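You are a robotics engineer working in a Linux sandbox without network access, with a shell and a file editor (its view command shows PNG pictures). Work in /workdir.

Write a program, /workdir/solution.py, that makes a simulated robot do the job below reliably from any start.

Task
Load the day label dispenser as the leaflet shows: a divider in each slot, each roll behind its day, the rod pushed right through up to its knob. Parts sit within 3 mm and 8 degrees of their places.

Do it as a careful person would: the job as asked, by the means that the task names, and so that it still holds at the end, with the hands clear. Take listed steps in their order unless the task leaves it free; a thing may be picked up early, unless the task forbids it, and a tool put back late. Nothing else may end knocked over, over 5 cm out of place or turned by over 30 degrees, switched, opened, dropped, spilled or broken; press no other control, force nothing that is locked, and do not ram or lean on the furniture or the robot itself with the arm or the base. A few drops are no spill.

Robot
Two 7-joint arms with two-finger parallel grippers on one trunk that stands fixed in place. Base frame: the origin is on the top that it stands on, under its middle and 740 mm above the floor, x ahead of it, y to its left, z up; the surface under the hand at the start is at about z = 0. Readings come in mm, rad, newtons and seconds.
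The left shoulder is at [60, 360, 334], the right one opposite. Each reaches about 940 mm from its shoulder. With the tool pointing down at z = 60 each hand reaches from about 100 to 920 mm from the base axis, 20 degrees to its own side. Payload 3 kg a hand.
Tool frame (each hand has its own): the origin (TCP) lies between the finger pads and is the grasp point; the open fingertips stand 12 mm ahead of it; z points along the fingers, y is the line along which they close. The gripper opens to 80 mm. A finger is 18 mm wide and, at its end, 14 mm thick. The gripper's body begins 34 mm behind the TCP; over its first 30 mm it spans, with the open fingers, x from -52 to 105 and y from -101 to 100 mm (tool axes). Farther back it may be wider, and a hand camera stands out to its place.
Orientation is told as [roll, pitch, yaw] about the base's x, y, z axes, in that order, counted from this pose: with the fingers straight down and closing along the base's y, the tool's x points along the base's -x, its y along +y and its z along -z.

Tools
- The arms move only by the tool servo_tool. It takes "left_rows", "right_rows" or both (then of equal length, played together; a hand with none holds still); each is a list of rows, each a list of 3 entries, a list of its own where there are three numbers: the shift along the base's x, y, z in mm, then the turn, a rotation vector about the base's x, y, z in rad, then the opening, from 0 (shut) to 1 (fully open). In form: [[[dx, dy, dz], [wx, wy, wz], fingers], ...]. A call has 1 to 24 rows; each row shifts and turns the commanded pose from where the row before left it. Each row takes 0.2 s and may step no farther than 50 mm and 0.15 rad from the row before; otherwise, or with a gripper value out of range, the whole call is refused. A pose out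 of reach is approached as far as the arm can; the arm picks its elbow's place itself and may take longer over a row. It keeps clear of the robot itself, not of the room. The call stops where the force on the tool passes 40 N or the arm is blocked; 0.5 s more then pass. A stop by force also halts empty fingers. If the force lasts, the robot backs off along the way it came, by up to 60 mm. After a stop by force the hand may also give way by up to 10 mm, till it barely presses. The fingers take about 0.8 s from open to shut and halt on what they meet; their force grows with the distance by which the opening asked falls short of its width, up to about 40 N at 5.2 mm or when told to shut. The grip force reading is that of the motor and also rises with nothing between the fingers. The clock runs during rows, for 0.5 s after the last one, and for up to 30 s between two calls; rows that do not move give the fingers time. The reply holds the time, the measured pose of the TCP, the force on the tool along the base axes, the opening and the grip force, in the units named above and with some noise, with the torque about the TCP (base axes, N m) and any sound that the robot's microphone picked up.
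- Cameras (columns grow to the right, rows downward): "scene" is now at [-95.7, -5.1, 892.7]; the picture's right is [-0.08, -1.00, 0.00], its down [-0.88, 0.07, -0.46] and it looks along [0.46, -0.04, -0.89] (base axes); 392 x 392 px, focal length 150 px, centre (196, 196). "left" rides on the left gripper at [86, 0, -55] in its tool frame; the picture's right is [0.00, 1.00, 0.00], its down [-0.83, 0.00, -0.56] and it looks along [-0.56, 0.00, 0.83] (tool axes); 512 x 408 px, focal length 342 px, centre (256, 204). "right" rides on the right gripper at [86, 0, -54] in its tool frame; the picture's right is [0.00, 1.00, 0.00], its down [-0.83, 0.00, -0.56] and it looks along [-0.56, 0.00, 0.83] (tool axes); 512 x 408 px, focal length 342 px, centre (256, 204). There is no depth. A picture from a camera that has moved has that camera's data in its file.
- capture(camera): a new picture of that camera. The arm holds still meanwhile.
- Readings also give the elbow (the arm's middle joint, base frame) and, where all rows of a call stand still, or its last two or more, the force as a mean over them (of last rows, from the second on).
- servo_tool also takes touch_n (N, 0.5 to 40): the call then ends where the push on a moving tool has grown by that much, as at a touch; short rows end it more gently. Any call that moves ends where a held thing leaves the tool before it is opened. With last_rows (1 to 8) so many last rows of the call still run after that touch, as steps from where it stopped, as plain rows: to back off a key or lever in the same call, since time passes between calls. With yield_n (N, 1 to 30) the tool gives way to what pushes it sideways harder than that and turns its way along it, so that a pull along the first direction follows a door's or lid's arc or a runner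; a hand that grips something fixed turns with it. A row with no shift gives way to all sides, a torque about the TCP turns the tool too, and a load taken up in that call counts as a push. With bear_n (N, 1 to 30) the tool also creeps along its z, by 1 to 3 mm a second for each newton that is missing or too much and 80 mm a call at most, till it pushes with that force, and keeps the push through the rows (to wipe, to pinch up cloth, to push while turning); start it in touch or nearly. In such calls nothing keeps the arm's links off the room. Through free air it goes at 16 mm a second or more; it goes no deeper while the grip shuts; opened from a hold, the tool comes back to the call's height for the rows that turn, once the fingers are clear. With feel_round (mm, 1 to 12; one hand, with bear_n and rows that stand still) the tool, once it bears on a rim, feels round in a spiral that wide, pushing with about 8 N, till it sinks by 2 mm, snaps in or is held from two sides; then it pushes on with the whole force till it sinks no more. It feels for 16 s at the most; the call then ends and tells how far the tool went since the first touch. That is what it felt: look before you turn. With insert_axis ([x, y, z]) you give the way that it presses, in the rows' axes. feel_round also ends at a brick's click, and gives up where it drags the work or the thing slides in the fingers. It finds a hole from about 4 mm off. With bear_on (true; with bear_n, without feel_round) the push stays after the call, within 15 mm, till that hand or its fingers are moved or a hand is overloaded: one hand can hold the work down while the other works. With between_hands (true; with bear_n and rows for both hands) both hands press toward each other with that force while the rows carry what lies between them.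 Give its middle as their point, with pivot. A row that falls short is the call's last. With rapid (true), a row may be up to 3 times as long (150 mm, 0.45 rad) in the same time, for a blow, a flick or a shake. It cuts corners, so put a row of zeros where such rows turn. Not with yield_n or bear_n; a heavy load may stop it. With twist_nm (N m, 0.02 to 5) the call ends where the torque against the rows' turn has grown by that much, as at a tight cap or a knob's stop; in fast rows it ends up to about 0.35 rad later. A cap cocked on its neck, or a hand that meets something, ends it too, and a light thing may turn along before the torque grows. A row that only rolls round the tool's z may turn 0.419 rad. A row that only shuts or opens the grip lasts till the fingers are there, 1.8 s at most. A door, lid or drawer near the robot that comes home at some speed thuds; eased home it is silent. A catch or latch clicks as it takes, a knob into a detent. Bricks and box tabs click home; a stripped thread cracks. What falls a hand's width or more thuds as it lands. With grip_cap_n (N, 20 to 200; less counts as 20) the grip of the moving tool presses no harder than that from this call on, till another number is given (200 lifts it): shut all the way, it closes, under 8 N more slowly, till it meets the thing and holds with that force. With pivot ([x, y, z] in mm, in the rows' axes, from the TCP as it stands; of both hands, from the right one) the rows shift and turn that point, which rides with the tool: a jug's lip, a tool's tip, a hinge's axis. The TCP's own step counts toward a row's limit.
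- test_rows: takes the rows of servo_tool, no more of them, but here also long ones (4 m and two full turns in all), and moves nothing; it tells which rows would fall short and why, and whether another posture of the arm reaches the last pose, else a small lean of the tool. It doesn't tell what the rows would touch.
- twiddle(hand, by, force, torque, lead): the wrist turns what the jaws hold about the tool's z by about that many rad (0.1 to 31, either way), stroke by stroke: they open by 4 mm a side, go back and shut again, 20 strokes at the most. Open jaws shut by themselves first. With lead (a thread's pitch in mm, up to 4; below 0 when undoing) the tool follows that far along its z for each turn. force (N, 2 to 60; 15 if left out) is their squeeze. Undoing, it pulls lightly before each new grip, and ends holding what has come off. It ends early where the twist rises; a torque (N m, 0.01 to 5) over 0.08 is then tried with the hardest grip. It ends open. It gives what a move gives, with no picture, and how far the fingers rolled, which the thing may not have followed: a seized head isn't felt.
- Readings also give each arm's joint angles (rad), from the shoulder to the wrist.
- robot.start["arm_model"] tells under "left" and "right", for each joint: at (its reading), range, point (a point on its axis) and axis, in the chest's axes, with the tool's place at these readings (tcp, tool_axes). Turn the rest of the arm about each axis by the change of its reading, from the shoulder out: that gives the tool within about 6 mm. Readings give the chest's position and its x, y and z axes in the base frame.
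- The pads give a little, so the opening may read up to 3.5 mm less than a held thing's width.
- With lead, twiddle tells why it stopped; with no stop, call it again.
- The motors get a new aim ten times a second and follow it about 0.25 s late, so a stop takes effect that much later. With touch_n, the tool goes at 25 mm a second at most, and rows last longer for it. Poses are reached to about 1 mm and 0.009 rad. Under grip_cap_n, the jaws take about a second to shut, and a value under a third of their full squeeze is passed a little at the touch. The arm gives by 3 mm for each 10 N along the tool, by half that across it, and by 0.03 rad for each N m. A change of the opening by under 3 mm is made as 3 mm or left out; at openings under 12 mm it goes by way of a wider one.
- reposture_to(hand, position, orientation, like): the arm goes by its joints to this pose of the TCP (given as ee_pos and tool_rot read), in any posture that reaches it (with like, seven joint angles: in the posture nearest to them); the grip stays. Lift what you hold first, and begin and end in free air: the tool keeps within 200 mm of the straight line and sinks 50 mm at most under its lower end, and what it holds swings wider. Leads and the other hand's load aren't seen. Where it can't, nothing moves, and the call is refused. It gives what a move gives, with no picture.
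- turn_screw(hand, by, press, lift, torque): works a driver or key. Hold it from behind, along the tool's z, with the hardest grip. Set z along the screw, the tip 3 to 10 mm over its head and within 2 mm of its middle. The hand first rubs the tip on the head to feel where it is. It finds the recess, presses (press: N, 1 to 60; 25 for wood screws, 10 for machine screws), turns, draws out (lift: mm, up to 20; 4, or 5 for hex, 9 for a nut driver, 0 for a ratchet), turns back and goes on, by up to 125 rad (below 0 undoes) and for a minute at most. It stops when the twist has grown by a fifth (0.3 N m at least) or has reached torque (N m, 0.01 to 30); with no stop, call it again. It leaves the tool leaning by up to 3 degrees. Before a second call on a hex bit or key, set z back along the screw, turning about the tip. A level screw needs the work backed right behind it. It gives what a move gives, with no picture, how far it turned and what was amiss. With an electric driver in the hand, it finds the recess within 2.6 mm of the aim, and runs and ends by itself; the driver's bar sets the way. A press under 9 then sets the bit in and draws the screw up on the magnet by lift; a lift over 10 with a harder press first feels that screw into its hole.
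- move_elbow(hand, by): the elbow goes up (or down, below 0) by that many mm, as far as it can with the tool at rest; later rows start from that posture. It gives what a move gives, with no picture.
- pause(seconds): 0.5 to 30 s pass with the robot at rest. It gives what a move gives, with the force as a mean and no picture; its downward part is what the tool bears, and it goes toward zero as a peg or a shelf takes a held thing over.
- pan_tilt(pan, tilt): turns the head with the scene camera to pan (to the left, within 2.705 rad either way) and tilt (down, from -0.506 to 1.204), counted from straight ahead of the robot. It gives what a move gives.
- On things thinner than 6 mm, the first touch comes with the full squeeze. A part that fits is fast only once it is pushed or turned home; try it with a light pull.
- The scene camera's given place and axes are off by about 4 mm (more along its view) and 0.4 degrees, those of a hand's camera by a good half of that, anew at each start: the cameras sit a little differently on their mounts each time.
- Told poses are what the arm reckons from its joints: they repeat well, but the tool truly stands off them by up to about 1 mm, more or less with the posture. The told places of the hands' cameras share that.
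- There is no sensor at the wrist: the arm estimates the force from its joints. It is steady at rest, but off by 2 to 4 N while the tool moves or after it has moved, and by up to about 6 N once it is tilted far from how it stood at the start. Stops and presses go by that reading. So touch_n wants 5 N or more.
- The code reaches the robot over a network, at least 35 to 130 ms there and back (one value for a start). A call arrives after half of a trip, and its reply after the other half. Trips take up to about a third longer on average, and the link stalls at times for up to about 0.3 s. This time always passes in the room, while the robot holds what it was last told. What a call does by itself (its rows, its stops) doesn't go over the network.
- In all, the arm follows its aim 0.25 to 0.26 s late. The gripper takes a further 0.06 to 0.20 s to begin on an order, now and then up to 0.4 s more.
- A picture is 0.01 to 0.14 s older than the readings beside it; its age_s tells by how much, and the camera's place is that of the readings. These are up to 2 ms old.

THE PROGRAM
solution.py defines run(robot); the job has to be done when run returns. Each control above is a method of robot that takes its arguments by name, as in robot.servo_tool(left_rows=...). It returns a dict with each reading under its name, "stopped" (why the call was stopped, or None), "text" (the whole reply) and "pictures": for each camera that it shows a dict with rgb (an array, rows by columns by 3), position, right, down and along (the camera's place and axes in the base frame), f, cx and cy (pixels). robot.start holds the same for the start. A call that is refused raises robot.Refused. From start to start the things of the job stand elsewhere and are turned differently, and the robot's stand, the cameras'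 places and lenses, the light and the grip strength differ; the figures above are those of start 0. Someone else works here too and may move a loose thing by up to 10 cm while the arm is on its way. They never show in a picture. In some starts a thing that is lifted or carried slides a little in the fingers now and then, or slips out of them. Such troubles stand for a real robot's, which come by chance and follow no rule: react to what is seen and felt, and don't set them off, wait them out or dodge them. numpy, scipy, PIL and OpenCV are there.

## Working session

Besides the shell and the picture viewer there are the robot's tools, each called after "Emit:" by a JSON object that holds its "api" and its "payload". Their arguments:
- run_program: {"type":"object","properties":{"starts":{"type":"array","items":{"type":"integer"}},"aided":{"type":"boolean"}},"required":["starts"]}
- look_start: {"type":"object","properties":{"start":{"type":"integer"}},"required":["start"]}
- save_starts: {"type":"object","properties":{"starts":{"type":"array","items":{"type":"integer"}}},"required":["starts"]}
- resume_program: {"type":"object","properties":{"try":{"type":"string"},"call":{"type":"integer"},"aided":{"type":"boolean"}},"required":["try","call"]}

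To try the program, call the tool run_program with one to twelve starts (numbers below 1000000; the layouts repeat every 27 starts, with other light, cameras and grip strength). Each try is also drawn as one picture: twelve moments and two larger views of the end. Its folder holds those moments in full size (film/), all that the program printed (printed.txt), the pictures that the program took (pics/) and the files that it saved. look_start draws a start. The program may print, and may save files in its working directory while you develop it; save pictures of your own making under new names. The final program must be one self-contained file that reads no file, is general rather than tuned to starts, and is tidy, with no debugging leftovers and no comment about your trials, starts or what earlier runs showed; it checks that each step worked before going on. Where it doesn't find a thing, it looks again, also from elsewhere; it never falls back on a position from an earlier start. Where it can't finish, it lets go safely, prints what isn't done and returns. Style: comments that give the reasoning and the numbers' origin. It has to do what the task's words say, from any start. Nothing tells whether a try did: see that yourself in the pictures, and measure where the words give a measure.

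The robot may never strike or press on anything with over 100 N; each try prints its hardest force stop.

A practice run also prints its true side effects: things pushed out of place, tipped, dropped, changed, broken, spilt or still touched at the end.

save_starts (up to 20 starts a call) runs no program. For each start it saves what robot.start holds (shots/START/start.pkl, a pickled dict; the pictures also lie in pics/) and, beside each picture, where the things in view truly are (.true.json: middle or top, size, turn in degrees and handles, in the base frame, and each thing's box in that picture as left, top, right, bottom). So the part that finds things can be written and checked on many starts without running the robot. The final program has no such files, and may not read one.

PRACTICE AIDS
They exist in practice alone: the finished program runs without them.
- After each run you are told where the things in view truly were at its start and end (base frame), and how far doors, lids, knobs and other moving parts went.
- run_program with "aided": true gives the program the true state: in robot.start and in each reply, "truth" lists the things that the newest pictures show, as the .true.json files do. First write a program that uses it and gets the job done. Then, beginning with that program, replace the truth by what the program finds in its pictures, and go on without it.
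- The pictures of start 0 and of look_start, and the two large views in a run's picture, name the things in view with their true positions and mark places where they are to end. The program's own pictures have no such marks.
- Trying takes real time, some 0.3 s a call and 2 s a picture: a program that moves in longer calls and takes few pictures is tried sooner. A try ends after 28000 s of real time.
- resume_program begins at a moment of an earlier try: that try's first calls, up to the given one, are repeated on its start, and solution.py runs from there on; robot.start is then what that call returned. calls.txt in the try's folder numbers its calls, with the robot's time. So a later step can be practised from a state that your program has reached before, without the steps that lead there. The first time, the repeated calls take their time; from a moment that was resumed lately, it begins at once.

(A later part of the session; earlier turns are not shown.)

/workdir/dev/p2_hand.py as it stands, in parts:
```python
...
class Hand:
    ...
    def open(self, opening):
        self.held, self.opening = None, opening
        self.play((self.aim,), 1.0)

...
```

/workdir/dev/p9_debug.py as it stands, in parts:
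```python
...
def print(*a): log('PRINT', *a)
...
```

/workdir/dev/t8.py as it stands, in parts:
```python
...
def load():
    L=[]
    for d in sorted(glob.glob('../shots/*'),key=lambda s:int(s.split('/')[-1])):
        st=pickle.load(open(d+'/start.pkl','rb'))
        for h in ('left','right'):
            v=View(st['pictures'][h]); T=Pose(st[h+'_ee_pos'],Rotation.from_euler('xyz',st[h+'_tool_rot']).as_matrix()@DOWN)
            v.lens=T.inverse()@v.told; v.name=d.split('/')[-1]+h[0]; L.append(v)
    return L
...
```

Emit:
{"api": "run_program", "payload": {"starts": [300,301,302,303,304,305,306,307,308,309,310,311]}}

```text
start 300: the program ran to its end; ended at 499 s after 425 calls; force stops 0; side effects: none; picture: runs/060_start300/film.png
truly, at the start (base frame, mm): day label dispenser middle [324.0, -90.0, 33.0], turned -72.0 degrees; monday label roll middle [357.0, 198.0, 31.0], turned -90.0 degrees; tuesday label roll middle [232.0, 186.0, 31.0], turned -90.0 degrees; wednesday label roll middle [232.0, 302.0, 31.0], turned -90.0 degrees; thursday label roll middle [357.0, 136.0, 31.0], turned -90.0 degrees; friday label roll middle [232.0, 244.0, 31.0], turned -90.0 degrees; saturday label roll middle [357.0, 260.0, 31.0], turned -90.0 degrees; sunday label roll middle [232.0, 128.0, 31.0], turned -90.0 degrees; roll divider middle [232.0, -295.0, 36.0], turned -90.0 degrees; roll divider middle [232.0, -345.0, 36.0], turned -90.0 degrees; roll divider middle [232.0, -395.0, 36.0], turned -90.0 degrees; roll divider middle [347.0, -295.0, 36.0], turned -90.0 degrees; roll divider middle [347.0, -345.0, 36.0], turned -90.0 degrees; roll divider middle [347.0, -395.0, 36.0], turned -90.0 degrees; dispenser rod middle [327.0, -470.0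, 18.0], turned 180.0 degrees; black divider tray middle [327.0, -395.0, 10.0], turned -90.0 degrees
truly, at the end (base frame, mm): day label dispenser middle [324.0, -90.0, 33.0], turned -72.0 degrees; monday label roll middle [302.0, 6.0, 45.0], turned -72.0 degrees; tuesday label roll middle [313.0, -24.0, 45.0], turned -72.0 degrees; wednesday label roll middle [321.0, -56.0, 45.0], turned -72.0 degrees; thursday label roll middle [333.0, -87.0, 45.0], turned -72.0 degrees; friday label roll middle [341.0, -119.0, 45.0], turned -72.0 degrees; saturday label roll middle [353.0, -151.0, 45.0], turned -72.0 degrees; sunday label roll middle [363.0, -182.0, 45.0], turned -72.0 degrees; roll divider middle [327.0, -72.0, 37.0], turned -72.0 degrees; roll divider middle [347.0, -135.0, 37.0], turned -72.0 degrees; roll divider middle [337.0, -104.0, 37.0], turned -72.0 degrees; roll divider middle [357.0, -166.0, 37.0], turned -72.0 degrees; dispenser rod middle [334.0, -94.0, 44.0], turned -72.0 degrees; black divider tray middle [327.0, -395.0, 10.0], turned -90.0 degrees; white roll tray middle [327.0, 215.0, 6.0], turned -90.0 degrees
The dispenser is loaded.

start 301: the program ran to its end; ended at 499 s after 427 calls; force stops 0; side effects: none; picture: runs/060_start301/film.png
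truly, at the start (base frame, mm): day label dispenser middle [342.0, -101.0, 33.0], turned -95.0 degrees; monday label roll middle [357.0, 198.0, 31.0], turned -90.0 degrees; tuesday label roll middle [232.0, 186.0, 31.0], turned -90.0 degrees; wednesday label roll middle [232.0, 302.0, 31.0], turned -90.0 degrees; thursday label roll middle [357.0, 136.0, 31.0], turned -90.0 degrees; friday label roll middle [232.0, 244.0, 31.0], turned -90.0 degrees; saturday label roll middle [357.0, 260.0, 31.0], turned -90.0 degrees; sunday label roll middle [232.0, 128.0, 31.0], turned -90.0 degrees; roll divider middle [232.0, -295.0, 36.0], turned -90.0 degrees; roll divider middle [232.0, -345.0, 36.0], turned -90.0 degrees; roll divider middle [232.0, -395.0, 36.0], turned -90.0 degrees; roll divider middle [347.0, -395.0, 36.0], turned -90.0 degrees; dispenser rod middle [327.0, -470.0, 18.0], turned 180.0 degrees; day label leaflet middle [597.0, -90.0, 133.0], turned -90.0 degrees; black divider tray middle [327.0, -395.0, 10.0], turned -90.0 degrees; white roll tray middle [327.0, 215.0, 6.0], turned -90.0 degrees
truly, at the end (base frame, mm): day label dispenser middle [342.0, -101.0, 33.0], turned -95.0 degrees; monday label roll middle [359.0, -4.0, 45.0], turned -95.0 degrees; tuesday label roll middle [354.0, -37.0, 45.0], turned -95.0 degrees; wednesday label roll middle [353.0, -70.0, 45.0], turned -95.0 degrees; thursday label roll middle [351.0, -102.0, 45.0], turned -95.0 degrees; friday label roll middle [346.0, -135.0, 45.0], turned -95.0 degrees; saturday label roll middle [343.0, -167.0, 45.0], turned -95.0 degrees; sunday label roll middle [343.0, -201.0, 45.0], turned -95.0 degrees; roll divider middle [349.0, -119.0, 37.0], turned -95.0 degrees; roll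 divider middle [345.0, -151.0, 37.0], turned -95.0 degrees; roll divider middle [351.0, -86.0, 37.0], turned -95.0 degrees; roll divider middle [343.0, -184.0, 37.0], turned -95.0 degrees; dispenser rod middle [349.0, -109.0, 44.0], turned -95.0 degrees; black divider tray middle [327.0, -395.0, 10.0], turned -90.0 degrees; white roll tray middle [327.0, 215.0, 6.0], turned -90.0 degrees
The dispenser is loaded.

start 302: the program ran to its end; ended at 495 s after 411 calls; force stops 0; side effects: none; picture: runs/060_start302/film.png
truly, at the start (base frame, mm): day label dispenser middle [321.0, -80.0, 33.0], turned -94.0 degrees; monday label roll middle [357.0, 198.0, 31.0], turned -90.0 degrees; tuesday label roll middle [232.0, 186.0, 31.0], turned -90.0 degrees; wednesday label roll middle [232.0, 302.0, 31.0], turned -90.0 degrees; thursday label roll middle [357.0, 136.0, 31.0], turned -90.0 degrees; friday label roll middle [232.0, 244.0, 31.0], turned -90.0 degrees; saturday label roll middle [357.0, 260.0, 31.0], turned -90.0 degrees; sunday label roll middle [232.0, 128.0, 31.0], turned -90.0 degrees; roll divider middle [347.0, -395.0, 36.0], turned -90.0 degrees; dispenser rod middle [323.0, -432.0, 13.0], turned -177.0 degrees; day label leaflet middle [597.0, -90.0, 133.0], turned -90.0 degrees; white roll tray middle [327.0, 215.0, 6.0], turned -90.0 degrees; black divider tray middle [327.0, -395.0, 10.0], turned -90.0 degrees
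truly, at the end (base frame, mm): day label dispenser middle [321.0, -79.0, 33.0], turned -94.0 degrees; monday label roll middle [337.0, 19.0, 45.0], turned -93.0 degrees; tuesday label roll middle [333.0, -14.0, 45.0], turned -94.0 degrees; wednesday label roll middle [331.0, -47.0, 45.0], turned -94.0 degrees; thursday label roll middle [330.0, -80.0, 45.0], turned -94.0 degrees; friday label roll middle [327.0, -112.0, 45.0], turned -94.0 degrees; saturday label roll middle [325.0, -144.0, 45.0], turned -94.0 degrees; sunday label roll middle [323.0, -178.0, 45.0], turned -94.0 degrees; roll divider middle [328.0, -96.0, 37.0], turned -94.0 degrees; roll divider middle [325.0, -162.0, 37.0], turned -94.0 degrees; roll divider middle [331.0, -64.0, 37.0], turned -94.0 degrees; roll divider middle [326.0, -129.0, 37.0], turned -94.0 degrees; dispenser rod middle [329.0, -87.0, 44.0], turned -94.0 degrees; black divider tray middle [327.0, -393.0, 10.0], turned -90.0 degrees; white roll tray middle [327.0, 215.0, 6.0], turned -90.0 degrees
The dispenser is loaded.

start 303: the program ran to its end; ended at 517 s after 451 calls; force stops 0; side effects: none; picture: runs/060_start303/film.png
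truly, at the start (base frame, mm): day label dispenser middle [291.0, -86.0, 33.0], turned -105.0 degrees; monday label roll middle [357.0, 198.0, 31.0], turned -90.0 degrees; tuesday label roll middle [232.0, 186.0, 31.0], turned -90.0 degrees; wednesday label roll middle [232.0, 302.0, 31.0], turned -90.0 degrees; thursday label roll middle [357.0, 136.0, 31.0], turned -90.0 degrees; friday label roll middle [232.0, 244.0, 31.0], turned -90.0 degrees; saturday label roll middle [357.0, 260.0, 31.0], turned -90.0 degrees; sunday label roll middle [232.0, 128.0, 31.0], turned -90.0 degrees; roll divider middle [232.0, -295.0, 36.0], turned -90.0 degrees; roll divider middle [232.0, -345.0, 36.0], turned -90.0 degrees; roll divider middle [232.0, -395.0, 36.0], turned -90.0 degrees; roll divider middle [347.0, -295.0, 36.0], turned -90.0 degrees; roll divider middle [347.0, -345.0, 36.0], turned -90.0 degrees; roll divider middle [347.0, -395.0, 36.0], turned -90.0 degrees; dispenser rod middle [327.0, -470.0, 18.0], turned -180.0 degrees; day label leaflet middle [598.0, -75.0, 133.0], turned -90.0 degrees
truly, at the end (base frame, mm): day label dispenser middle [277.0, -84.0, 33.0], turned -99.0 degrees; monday label roll middle [301.0, 12.0, 45.0], turned -100.0 degrees; tuesday label roll middle [296.0, -21.0, 45.0], turned -99.0 degrees; wednesday label roll middle [291.0, -53.0, 45.0], turned -100.0 degrees; thursday label roll middle [286.0, -86.0, 45.0], turned -100.0 degrees; friday label roll middle [280.0, -118.0, 45.0], turned -99.0 degrees; saturday label roll middle [276.0, -150.0, 45.0], turned -99.0 degrees; sunday label roll middle [271.0, -182.0, 45.0], turned -98.0 degrees; roll divider middle [288.0, -69.0, 37.0], turned -99.0 degrees; roll divider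 middle [273.0, -167.0, 37.0], turned -98.0 degrees; roll divider middle [283.0, -101.0, 37.0], turned -99.0 degrees; roll divider middle [278.0, -134.0, 37.0], turned -99.0 degrees; dispenser rod middle [284.0, -92.0, 44.0], turned -98.0 degrees; black divider tray middle [327.0, -393.0, 10.0], turned -90.0 degrees; white roll tray middle [327.0, 215.0, 6.0], turned -90.0 degrees
The dispenser is loaded.

start 304: the program ran to its end; ended at 488 s after 409 calls; force stops 0; side effects: none; picture: runs/060_start304/film.png
truly, at the start (base frame, mm): day label dispenser middle [300.0, -98.0, 33.0], turned -84.0 degrees; monday label roll middle [357.0, 198.0, 31.0], turned -90.0 degrees; tuesday label roll middle [232.0, 186.0, 31.0], turned -90.0 degrees; wednesday label roll middle [232.0, 302.0, 31.0], turned -90.0 degrees; thursday label roll middle [357.0, 136.0, 31.0], turned -90.0 degrees; friday label roll middle [232.0, 244.0, 31.0], turned -90.0 degrees; saturday label roll middle [357.0, 260.0, 31.0], turned -90.0 degrees; sunday label roll middle [232.0, 128.0, 31.0], turned -90.0 degrees; roll divider middle [347.0, -295.0, 36.0], turned -90.0 degrees; roll divider middle [347.0, -345.0, 36.0], turned -90.0 degrees; roll divider middle [347.0, -395.0, 36.0], turned -90.0 degrees; dispenser rod middle [327.0, -470.0, 18.0], turned 180.0 degrees; black divider tray middle [327.0, -395.0, 10.0], turned -90.0 degrees; day label leaflet middle [597.0, -90.0, 133.0], turned -90.0 degrees; white roll tray middle [327.0, 215.0, 6.0], turned -90.0 degrees
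truly, at the end (base frame, mm): day label dispenser middle [301.0, -98.0, 33.0], turned -84.0 degrees; monday label roll middle [298.0, 1.0, 45.0], turned -84.0 degrees; tuesday label roll middle [301.0, -31.0, 45.0], turned -84.0 degrees; wednesday label roll middle [306.0, -64.0, 45.0], turned -84.0 degrees; thursday label roll middle [310.0, -97.0, 45.0], turned -84.0 degrees; friday label roll middle [314.0, -130.0, 45.0], turned -84.0 degrees; saturday label roll middle [317.0, -163.0, 45.0], turned -84.0 degrees; sunday label roll middle [321.0, -195.0, 45.0], turned -84.0 degrees; roll divider middle [310.0, -113.0, 37.0], turned -84.0 degrees; roll divider middle [315.0, -146.0, 37.0], turned -83.0 degrees; roll divider middle [307.0, -81.0, 37.0], turned -84.0 degrees; roll divider middle [318.0, -179.0, 37.0], turned -83.0 degrees; dispenser rod middle [311.0, -104.0, 44.0], turned -84.0 degrees; black divider tray middle [327.0, -394.0, 10.0], turned -90.0 degrees; white roll tray middle [327.0, 215.0, 6.0], turned -90.0 degrees
The dispenser is loaded.

start 305: the program ran to its end; ended at 481 s after 416 calls; force stops 0; side effects: none; picture: runs/060_start305/film.png
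truly, at the start (base frame, mm): day label dispenser middle [306.0, -88.0, 33.0], turned -105.0 degrees; monday label roll middle [357.0, 198.0, 31.0], turned -90.0 degrees; tuesday label roll middle [232.0, 186.0, 31.0], turned -90.0 degrees; wednesday label roll middle [232.0, 302.0, 31.0], turned -90.0 degrees; thursday label roll middle [357.0, 136.0, 31.0], turned -90.0 degrees; friday label roll middle [232.0, 244.0, 31.0], turned -90.0 degrees; saturday label roll middle [357.0, 260.0, 31.0], turned -90.0 degrees; sunday label roll middle [232.0, 128.0, 31.0], turned -90.0 degrees; roll divider middle [232.0, -295.0, 36.0], turned -90.0 degrees; roll divider middle [232.0, -345.0, 36.0], turned -90.0 degrees; roll divider middle [347.0, -295.0, 36.0], turned -90.0 degrees; roll divider middle [347.0, -345.0, 36.0], turned -90.0 degrees; roll divider middle [347.0, -395.0, 36.0], turned -90.0 degrees; dispenser rod middle [243.0, -493.0, 17.0], turned -11.0 degrees; day label leaflet middle [597.0, -90.0, 133.0], turned -90.0 degrees; black divider tray middle [327.0, -395.0, 10.0], turned -90.0 degrees
truly, at the end (base frame, mm): day label dispenser middle [306.0, -87.0, 33.0], turned -105.0 degrees; monday label roll middle [341.0, 6.0, 45.0], turned -106.0 degrees; tuesday label roll middle [332.0, -27.0, 45.0], turned -106.0 degrees; wednesday label roll middle [323.0, -59.0, 45.0], turned -105.0 degrees; thursday label roll middle [316.0, -90.0, 45.0], turned -105.0 degrees; friday label roll middle [307.0, -123.0, 45.0], turned -105.0 degrees; saturday label roll middle [298.0, -155.0, 45.0], turned -106.0 degrees; sunday label roll middle [289.0, -186.0, 45.0], turned -105.0 degrees; roll divider middle [311.0, -106.0, 37.0], turned -105.0 degrees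; roll divider middle [292.0, -169.0, 37.0], turned -105.0 degrees; roll divider middle [319.0, -74.0, 37.0], turned -105.0 degrees; roll divider middle [301.0, -137.0, 37.0], turned -105.0 degrees; dispenser rod middle [313.0, -96.0, 44.0], turned -105.0 degrees; black divider tray middle [327.0, -393.0, 10.0], turned -90.0 degrees; white roll tray middle [327.0, 215.0, 6.0], turned -90.0 degrees
The dispenser is loaded.

start 306: the program ran to its end; ended at 492 s after 425 calls; force stops 0; side effects: none; picture: runs/060_start306/film.png
truly, at the start (base frame, mm): day label dispenser middle [377.0, -100.0, 33.0], turned -98.0 degrees; monday label roll middle [357.0, 198.0, 31.0], turned -90.0 degrees; tuesday label roll middle [232.0, 186.0, 31.0], turned -90.0 degrees; wednesday label roll middle [232.0, 302.0, 31.0], turned -90.0 degrees; thursday label roll middle [357.0, 136.0, 31.0], turned -90.0 degrees; friday label roll middle [232.0, 244.0, 31.0], turned -90.0 degrees; saturday label roll middle [357.0, 260.0, 31.0], turned -90.0 degrees; sunday label roll middle [232.0, 128.0, 31.0], turned -90.0 degrees; roll divider middle [232.0, -295.0, 36.0], turned -90.0 degrees; roll divider middle [232.0, -345.0, 36.0], turned -90.0 degrees; roll divider middle [232.0, -395.0, 36.0], turned -90.0 degrees; roll divider middle [347.0, -295.0, 36.0], turned -90.0 degrees; roll divider middle [347.0, -345.0, 36.0], turned -90.0 degrees; roll divider middle [347.0, -395.0, 36.0], turned -90.0 degrees; dispenser rod middle [265.0, -518.0, 17.0], turned 43.0 degrees; day label leaflet middle [597.0, -90.0, 133.0], turned -90.0 degrees
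truly, at the end (base frame, mm): day label dispenser middle [377.0, -100.0, 33.0], turned -97.0 degrees; monday label roll middle [398.0, -3.0, 45.0], turned -97.0 degrees; tuesday label roll middle [395.0, -36.0, 45.0], turned -98.0 degrees; wednesday label roll middle [388.0, -68.0, 45.0], turned -97.0 degrees; thursday label roll middle [386.0, -100.0, 45.0], turned -97.0 degrees; friday label roll middle [382.0, -133.0, 45.0], turned -98.0 degrees; saturday label roll middle [377.0, -166.0, 45.0], turned -98.0 degrees; sunday label roll middle [374.0, -199.0, 45.0], turned -98.0 degrees; roll divider middle [383.0, -117.0, 37.0], turned -97.0 degrees; roll divider middle [375.0, -183.0, 37.0], turned -98.0 degrees; roll divider middle [387.0, -84.0, 37.0], turned -98.0 degrees; roll divider middle [379.0, -150.0, 37.0], turned -97.0 degrees; dispenser rod middle [385.0, -108.0, 44.0], turned -97.0 degrees; black divider tray middle [327.0, -396.0, 10.0], turned -90.0 degrees; white roll tray middle [327.0, 215.0, 6.0], turned -90.0 degrees
The dispenser is loaded.

start 307: the program ran to its end; ended at 471 s after 409 calls; force stops 0; side effects: none; picture: runs/060_start307/film.png
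truly, at the start (base frame, mm): day label dispenser middle [323.0, -91.0, 33.0], turned -85.0 degrees; monday label roll middle [357.0, 198.0, 31.0], turned -90.0 degrees; tuesday label roll middle [232.0, 186.0, 31.0], turned -90.0 degrees; wednesday label roll middle [232.0, 302.0, 31.0], turned -90.0 degrees; thursday label roll middle [357.0, 136.0, 31.0], turned -90.0 degrees; friday label roll middle [232.0, 244.0, 31.0], turned -90.0 degrees; saturday label roll middle [357.0, 260.0, 31.0], turned -90.0 degrees; sunday label roll middle [232.0, 128.0, 31.0], turned -90.0 degrees; roll divider middle [232.0, -345.0, 36.0], turned -90.0 degrees; roll divider middle [232.0, -395.0, 36.0], turned -90.0 degrees; roll divider middle [347.0, -395.0, 36.0], turned -90.0 degrees; dispenser rod middle [327.0, -470.0, 18.0], turned 180.0 degrees; day label leaflet middle [597.0, -90.0, 133.0], turned -90.0 degrees; black divider tray middle [327.0, -395.0, 10.0], turned -90.0 degrees; white roll tray middle [327.0, 215.0, 6.0], turned -90.0 degrees
truly, at the end (base frame, mm): day label dispenser middle [322.0, -91.0, 33.0], turned -85.0 degrees; monday label roll middle [322.0, 8.0, 45.0], turned -85.0 degrees; tuesday label roll middle [325.0, -24.0, 45.0], turned -85.0 degrees; wednesday label roll middle [328.0, -58.0, 45.0], turned -85.0 degrees; thursday label roll middle [333.0, -91.0, 45.0], turned -85.0 degrees; friday label roll middle [335.0, -124.0, 45.0], turned -85.0 degrees; saturday label roll middle [338.0, -156.0, 45.0], turned -85.0 degrees; sunday label roll middle [341.0, -189.0, 45.0], turned -85.0 degrees; roll divider middle [332.0, -107.0, 37.0], turned -85.0 degrees; roll divider middle [338.0, -172.0, 37.0], turned -85.0 degrees; roll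 divider middle [329.0, -74.0, 37.0], turned -85.0 degrees; roll divider middle [336.0, -139.0, 37.0], turned -85.0 degrees; dispenser rod middle [331.0, -97.0, 44.0], turned -85.0 degrees; black divider tray middle [327.0, -395.0, 10.0], turned -90.0 degrees; white roll tray middle [327.0, 215.0, 6.0], turned -90.0 degrees
The dispenser is loaded.

start 308: the program ran to its end; ended at 545 s after 450 calls; force stops 0; side effects: none; picture: runs/060_start308/film.png
truly, at the start (base frame, mm): day label dispenser middle [369.0, 18.0, 33.0], turned -97.0 degrees; monday label roll middle [357.0, 298.0, 31.0], turned -90.0 degrees; tuesday label roll middle [232.0, 286.0, 31.0], turned -90.0 degrees; wednesday label roll middle [232.0, 402.0, 31.0], turned -90.0 degrees; thursday label roll middle [357.0, 236.0, 31.0], turned -90.0 degrees; friday label roll middle [232.0, 344.0, 31.0], turned -90.0 degrees; saturday label roll middle [357.0, 360.0, 31.0], turned -90.0 degrees; sunday label roll middle [232.0, 228.0, 31.0], turned -90.0 degrees; roll divider middle [232.0, -195.0, 36.0], turned -90.0 degrees; roll divider middle [232.0, -245.0, 36.0], turned -90.0 degrees; roll divider middle [232.0, -295.0, 36.0], turned -90.0 degrees; roll divider middle [347.0, -195.0, 36.0], turned -90.0 degrees; roll divider middle [347.0, -245.0, 36.0], turned -90.0 degrees; roll divider middle [347.0, -295.0, 36.0], turned -90.0 degrees; dispenser rod middle [327.0, -370.0, 18.0], turned -180.0 degrees; day label leaflet middle [597.0, 10.0, 133.0], turned -90.0 degrees
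truly, at the end (base frame, mm): day label dispenser middle [369.0, 18.0, 33.0], turned -97.0 degrees; monday label roll middle [390.0, 114.0, 45.0], turned -97.0 degrees; tuesday label roll middle [386.0, 82.0, 45.0], turned -97.0 degrees; wednesday label roll middle [382.0, 49.0, 45.0], turned -98.0 degrees; thursday label roll middle [378.0, 17.0, 45.0], turned -97.0 degrees; friday label roll middle [374.0, -17.0, 45.0], turned -97.0 degrees; saturday label roll middle [370.0, -48.0, 45.0], turned -97.0 degrees; sunday label roll middle [365.0, -82.0, 45.0], turned -97.0 degrees; roll divider middle [379.0, 33.0, 37.0], turned -97.0 degrees; roll divider middle [368.0, -65.0, 37.0], turned -97.0 degrees; roll divider middle [376.0, 0.0, 37.0], turned -97.0 degrees; roll divider middle [371.0, -32.0, 37.0], turned -97.0 degrees; dispenser rod middle [377.0, 10.0, 44.0], turned -97.0 degrees; white roll tray middle [327.0, 315.0, 6.0], turned -90.0 degrees; black divider tray middle [327.0, -297.0, 10.0], turned -90.0 degrees
Trouble: the part slipped out of the fingers.
The dispenser is loaded.

start 309: the program ran to its end; ended at 459 s after 400 calls; force stops 0; side effects: none; picture: runs/060_start309/film.png
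truly, at the start (base frame, mm): day label dispenser middle [360.0, -76.0, 33.0], turned -88.0 degrees; monday label roll middle [357.0, 198.0, 31.0], turned -90.0 degrees; tuesday label roll middle [232.0, 186.0, 31.0], turned -90.0 degrees; wednesday label roll middle [232.0, 302.0, 31.0], turned -90.0 degrees; thursday label roll middle [357.0, 136.0, 31.0], turned -90.0 degrees; friday label roll middle [232.0, 244.0, 31.0], turned -90.0 degrees; saturday label roll middle [357.0, 260.0, 31.0], turned -90.0 degrees; sunday label roll middle [232.0, 128.0, 31.0], turned -90.0 degrees; roll divider middle [232.0, -295.0, 36.0], turned -90.0 degrees; roll divider middle [232.0, -345.0, 36.0], turned -90.0 degrees; roll divider middle [232.0, -395.0, 36.0], turned -90.0 degrees; roll divider middle [347.0, -395.0, 36.0], turned -90.0 degrees; dispenser rod middle [327.0, -470.0, 18.0], turned 180.0 degrees; day label leaflet middle [597.0, -90.0, 133.0], turned -90.0 degrees; black divider tray middle [327.0, -395.0, 10.0], turned -90.0 degrees
truly, at the end (base frame, mm): day label dispenser middle [360.0, -76.0, 33.0], turned -88.0 degrees; monday label roll middle [366.0, 22.0, 45.0], turned -88.0 degrees; tuesday label roll middle [367.0, -11.0, 45.0], turned -88.0 degrees; wednesday label roll middle [368.0, -43.0, 45.0], turned -88.0 degrees; thursday label roll middle [370.0, -76.0, 45.0], turned -88.0 degrees; friday label roll middle [371.0, -109.0, 45.0], turned -88.0 degrees; saturday label roll middle [371.0, -142.0, 45.0], turned -88.0 degrees; sunday label roll middle [371.0, -175.0, 45.0], turned -88.0 degrees; roll divider middle [369.0, -93.0, 37.0], turned -88.0 degrees; roll divider middle [370.0, -125.0, 37.0], turned -88.0 degrees; roll divider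 middle [368.0, -60.0, 37.0], turned -88.0 degrees; roll divider middle [371.0, -158.0, 37.0], turned -88.0 degrees; dispenser rod middle [369.0, -83.0, 44.0], turned -88.0 degrees; black divider tray middle [327.0, -395.0, 10.0], turned -90.0 degrees; white roll tray middle [327.0, 215.0, 6.0], turned -90.0 degrees
The dispenser is loaded.

start 310: the program ran to its end; ended at 486 s after 419 calls; force stops 0; side effects: none; picture: runs/060_start310/film.png
truly, at the start (base frame, mm): day label dispenser middle [330.0, -93.0, 33.0], turned -109.0 degrees; monday label roll middle [336.0, 202.0, 31.0], turned -91.0 degrees; tuesday label roll middle [211.0, 193.0, 31.0], turned -91.0 degrees; wednesday label roll middle [213.0, 309.0, 31.0], turned -91.0 degrees; thursday label roll middle [335.0, 140.0, 31.0], turned -91.0 degrees; friday label roll middle [212.0, 251.0, 31.0], turned -91.0 degrees; saturday label roll middle [337.0, 264.0, 31.0], turned -91.0 degrees; sunday label roll middle [210.0, 135.0, 31.0], turned -91.0 degrees; roll divider middle [232.0, -295.0, 36.0], turned -90.0 degrees; roll divider middle [232.0, -345.0, 36.0], turned -90.0 degrees; roll divider middle [232.0, -395.0, 36.0], turned -90.0 degrees; roll divider middle [347.0, -295.0, 36.0], turned -90.0 degrees; roll divider middle [347.0, -345.0, 36.0], turned -90.0 degrees; roll divider middle [347.0, -395.0, 36.0], turned -90.0 degrees; dispenser rod middle [327.0, -470.0, 18.0], turned -180.0 degrees; black divider tray middle [327.0, -395.0, 10.0], turned -90.0 degrees
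truly, at the end (base frame, mm): day label dispenser middle [330.0, -93.0, 33.0], turned -109.0 degrees; monday label roll middle [371.0, -3.0, 45.0], turned -110.0 degrees; tuesday label roll middle [360.0, -34.0, 45.0], turned -109.0 degrees; wednesday label roll middle [350.0, -65.0, 45.0], turned -110.0 degrees; thursday label roll middle [339.0, -96.0, 45.0], turned -110.0 degrees; friday label roll middle [328.0, -127.0, 45.0], turned -110.0 degrees; saturday label roll middle [317.0, -158.0, 45.0], turned -109.0 degrees; sunday label roll middle [306.0, -190.0, 45.0], turned -109.0 degrees; roll divider middle [332.0, -112.0, 37.0], turned -109.0 degrees; roll divider middle [323.0, -143.0, 37.0], turned -109.0 degrees; roll divider middle [343.0, -81.0, 37.0], turned -109.0 degrees; roll divider middle [312.0, -174.0, 37.0], turned -110.0 degrees; dispenser rod middle [335.0, -102.0, 44.0], turned -109.0 degrees; black divider tray middle [327.0, -394.0, 10.0], turned -90.0 degrees; white roll tray middle [306.0, 220.0, 6.0], turned -91.0 degrees
The dispenser is loaded.

start 311: the program ran to its end; ended at 502 s after 445 calls; force stops 0; side effects: none; picture: runs/060_start311/film.png
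truly, at the start (base frame, mm): day label dispenser middle [330.0, -98.0, 33.0], turned -82.0 degrees; monday label roll middle [357.0, 198.0, 31.0], turned -90.0 degrees; tuesday label roll middle [232.0, 186.0, 31.0], turned -90.0 degrees; wednesday label roll middle [232.0, 302.0, 31.0], turned -90.0 degrees; thursday label roll middle [357.0, 136.0, 31.0], turned -90.0 degrees; friday label roll middle [232.0, 244.0, 31.0], turned -90.0 degrees; saturday label roll middle [357.0, 260.0, 31.0], turned -90.0 degrees; sunday label roll middle [232.0, 128.0, 31.0], turned -90.0 degrees; roll divider middle [232.0, -295.0, 36.0], turned -90.0 degrees; roll divider middle [232.0, -345.0, 36.0], turned -90.0 degrees; roll divider middle [347.0, -345.0, 36.0], turned -90.0 degrees; roll divider middle [347.0, -395.0, 36.0], turned -90.0 degrees; dispenser rod middle [243.0, -517.0, 17.0], turned 15.0 degrees; day label leaflet middle [597.0, -90.0, 133.0], turned -90.0 degrees; white roll tray middle [327.0, 215.0, 6.0], turned -90.0 degrees; black divider tray middle [327.0, -395.0, 10.0], turned -90.0 degrees
truly, at the end (base frame, mm): day label dispenser middle [330.0, -98.0, 33.0], turned -82.0 degrees; monday label roll middle [324.0, 0.0, 45.0], turned -82.0 degrees; tuesday label roll middle [328.0, -32.0, 45.0], turned -82.0 degrees; wednesday label roll middle [333.0, -65.0, 45.0], turned -82.0 degrees; thursday label roll middle [339.0, -98.0, 45.0], turned -82.0 degrees; friday label roll middle [343.0, -130.0, 45.0], turned -82.0 degrees; saturday label roll middle [347.0, -163.0, 45.0], turned -82.0 degrees; sunday label roll middle [350.0, -195.0, 45.0], turned -82.0 degrees; roll divider middle [335.0, -80.0, 37.0], turned -82.0 degrees; roll divider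 middle [345.0, -146.0, 37.0], turned -82.0 degrees; roll divider middle [341.0, -113.0, 37.0], turned -82.0 degrees; roll divider middle [349.0, -178.0, 37.0], turned -83.0 degrees; dispenser rod middle [338.0, -104.0, 44.0], turned -82.0 degrees; black divider tray middle [327.0, -396.0, 10.0], turned -90.0 degrees; white roll tray middle [327.0, 215.0, 6.0], turned -90.0 degrees
Trouble: the part slipped out of the fingers.
The dispenser is loaded.
```

```bash
cd /workdir; cat > dev/endcheck.py <<'E'
import sys, numpy as np
# line: start | dispenser x y turn | 7 rolls x y | dividers x y | rod x y
for l in sys.stdin:
    if not l.strip(): continue
    n,d,r,v,rod=[np.array(p.split(),float) for p in l.split('|')]
    a=np.radians(d[2]+90); R=np.array([[np.cos(a),-np.sin(a)],[np.sin(a),np.cos(a)]])
    f=lambda p:(p.reshape(-1,2)-d[:2])@R-(8.5,0)
    er=np.linalg.norm(f(r)-[(0,(3-k)*33) for k in range(7)],axis=1)
    q=f(v); ev=np.hypot(q[:,0],q[:,1]%33-16.5)
    print(int(n[0]),'rolls',er.round(1),'dividers',ev.round(1),'rod',(f(rod)[0]-(0,-7)).round(1))
E
python dev/endcheck.py <<'E'
300|324 -90 -72|302 6 313 -24 321 -56 333 -87 341 -119 353 -151 363 -182|327 -72 347 -135 337 -104 357 -166|334 -94
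301|342 -101 -95|359 -4 354 -37 353 -70 351 -102 346 -135 343 -167 343 -201|349 -119 345 -151 351 -86 343 -184|349 -109
302|321 -79 -94|337 19 333 -14 331 -47 330 -80 327 -112 325 -144 323 -178|328 -96 325 -162 331 -64 326 -129|329 -87
303|277 -84 -99|301 12 296 -21 291 -53 286 -86 280 -118 276 -150 271 -182|288 -69 273 -167 283 -101 278 -134|284 -92
304|301 -98 -84|298 1 301 -31 306 -64 310 -97 314 -130 317 -163 321 -195|310 -113 315 -146 307 -81 318 -179|311 -104
305|306 -87 -105|341 6 332 -27 323 -59 316 -90 307 -123 298 -155 289 -186|311 -106 292 -169 319 -74 301 -137|313 -96
306|377 -100 -97|398 -3 395 -36 388 -68 386 -100 382 -133 377 -166 374 -199|383 -117 375 -183 387 -84 379 -150|385 -108
307|322 -91 -85|322 8 325 -24 328 -58 333 -91 335 -124 338 -156 341 -189|332 -107 338 -172 329 -74 336 -139|331 -97
308|369 18 -97|390 114 386 82 382 49 378 17 374 -17 370 -48 365 -82|379 33 368 -65 376 0 371 -32|377 10
309|360 -76 -88|366 22 367 -11 368 -43 370 -76 371 -109 371 -142 371 -175|369 -93 370 -125 368 -60 371 -158|369 -83
310|330 -93 -109|371 -3 360 -34 350 -65 339 -96 328 -127 317 -158 306 -190|332 -112 323 -143 343 -81 312 -174|335 -102
311|330 -98 -82|324 0 328 -32 333 -65 339 -98 343 -130 347 -163 350 -195|335 -80 345 -146 341 -113 349 -178|338 -104
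E
ls runs/060_start300/film; python -c "
from PIL import Image
print(Image.open('runs/060_start300/film.png').size)"
```

```text
300 rolls [0.9 1.4 0.9 1.  1.3 1.  0.6] dividers [0.3 0.7 1.  0.6] rod [-0.2  0.1]
301 rolls [0.9 2.4 1.2 0.6 1.6 1.8 1.3] dividers [0.8 1.2 1.1 0.3] rod [-0.8 -0.4]
302 rolls [0.6 1.1 0.8 0.7 0.5 1.4 0.6] dividers [0.3 1.3 0.9 0. ] rod [ 0.  -0.4]
303 rolls [0.5 0.9 0.5 0.9 0.2 1.1 1.6] dividers [0.  0.5 0.7 0.4] rod [-0.3  0.2]
304 rolls [1.2 1.6 0.3 0.6 1.1 0.7 1.3] dividers [1.3 0.5 0.8 0.2] rod [ 0.8 -0. ]
305 rolls [1.2 1.7 1.7 2.  2.3 2.2 1.2] dividers [1.4 0.9 0.9 0.4] rod [0.6 0.1]
306 rolls [0.5 1.6 1.5 1.2 1.  0.7 0.7] dividers [0.6 0.4 0.8 0.4] rod [0.4 0. ]
307 rolls [0.4 0.6 0.7 2.6 1.9 1.8 1.9] dividers [0.3 0.6 0.2 1.3] rod [-0.1  0.2]
308 rolls [1.3 0.7 0.9 0.6 1.3 0.8 0.8] dividers [0.6 0.6 0.8 0.4] rod [0.4 0. ]
309 rolls [1.6 1.5 0.7 1.5 1.4 0.4 1. ] dividers [0.8 0.3 0.8 0.4] rod [ 0.3 -0.3]
310 rolls [1.1 0.8 1.3 1.  0.7 0.5 0.7] dividers [0.9 1.2 0.9 0.9] rod [-0.8  0.1]
311 rolls [1.4 1.3 1.2 1.3 0.5 1.  2.2] dividers [1.2 0.3 0.3 1. ] rod [-1.4 -0.1]
00_0s.png
01_27s.png
02_54s.png
03_81s.png
04_105s.png
05_132s.png
06_167s.png
07_208s.png
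08_260s.png
09_324s.png
10_402s.png
11_499s.png
(1280, 1000)
```

View /workdir/runs/060_start308/film.png

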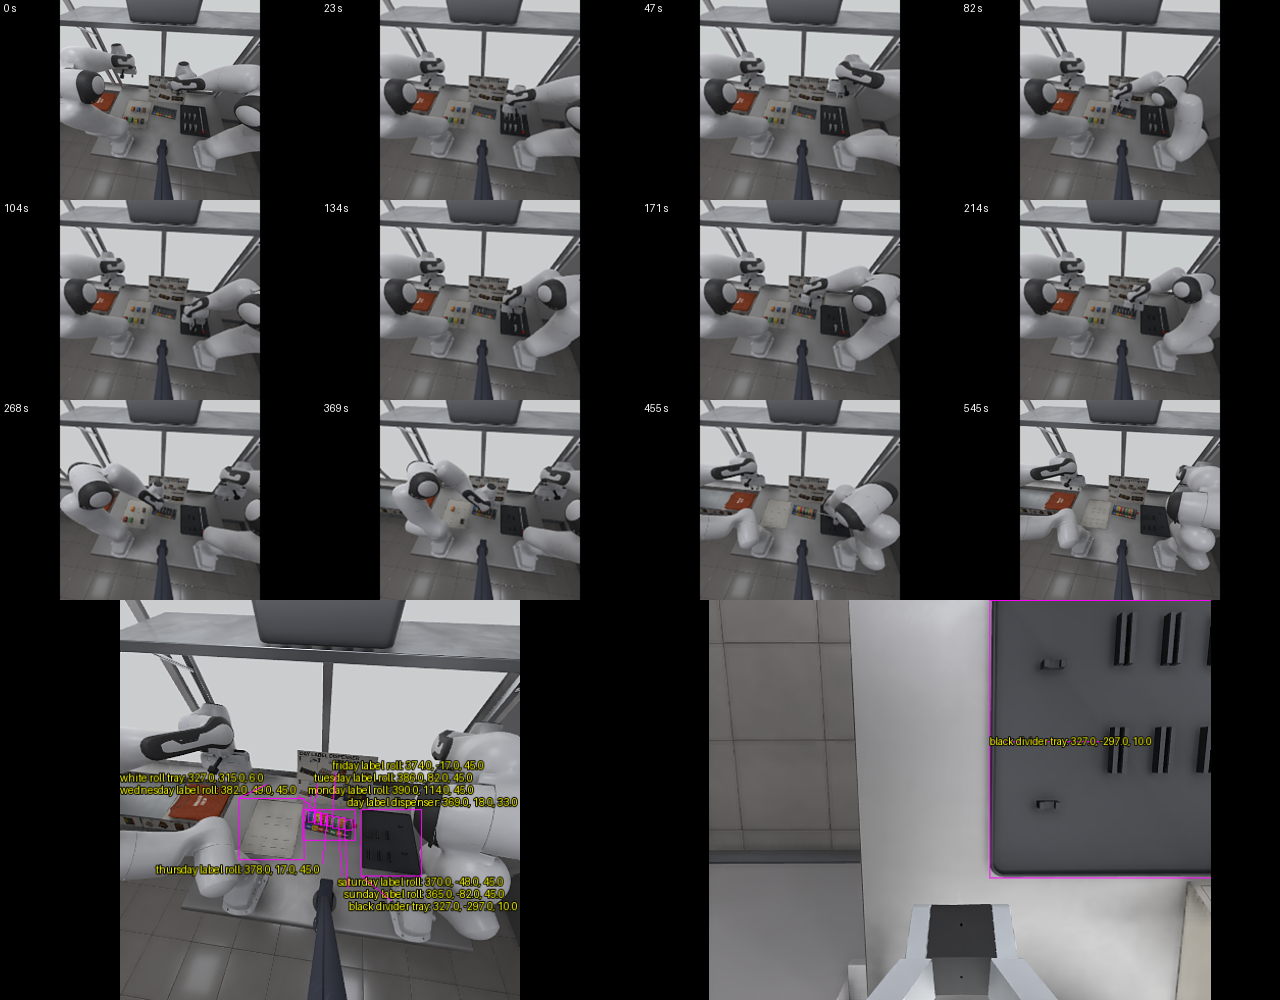

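```bash
cd /workdir; cat > dev/endpics.py <<'E'
import sys,glob,json,numpy as np
from PIL import Image, ImageDraw
ds=sys.argv[1:]; W=Image.new('RGB',(4*400,((len(ds)+3)//4)*260))
for i,d in enumerate(ds):
    fs=sorted(glob.glob(d+'/pics/*_left.png'))[-16:]
    js=[json.load(open(f[:-4]+'.json')) for f in fs]
    c=[(j['position'][1],f) for f,j in zip(fs,js) if j['along'][2]<-0.97 and 200<j['position'][2]<230]
    c.sort(reverse=True); ys=[c[0]]
    f=[x for x in c if x[0]<c[0][0]-50][0][1]
    im=Image.open(f).rotate(180).crop((20,100,512,408)).resize((400,250),Image.LANCZOS)
    ImageDraw.Draw(im).text((3,238),d.split('start')[1][:3]+' '+f.split('/')[-1],fill=(255,0,0)); W.paste(im,(i%4*400,i//4*260))
W.save('/tmp/a.png')
E
python dev/endpics.py runs/060_*/; cat runs/060_start308/printed.txt runs/060_start311/printed.txt
```

```text
Trouble: the part slipped out of the fingers.
The dispenser is loaded.
Trouble: the part slipped out of the fingers.
The dispenser is loaded.
```

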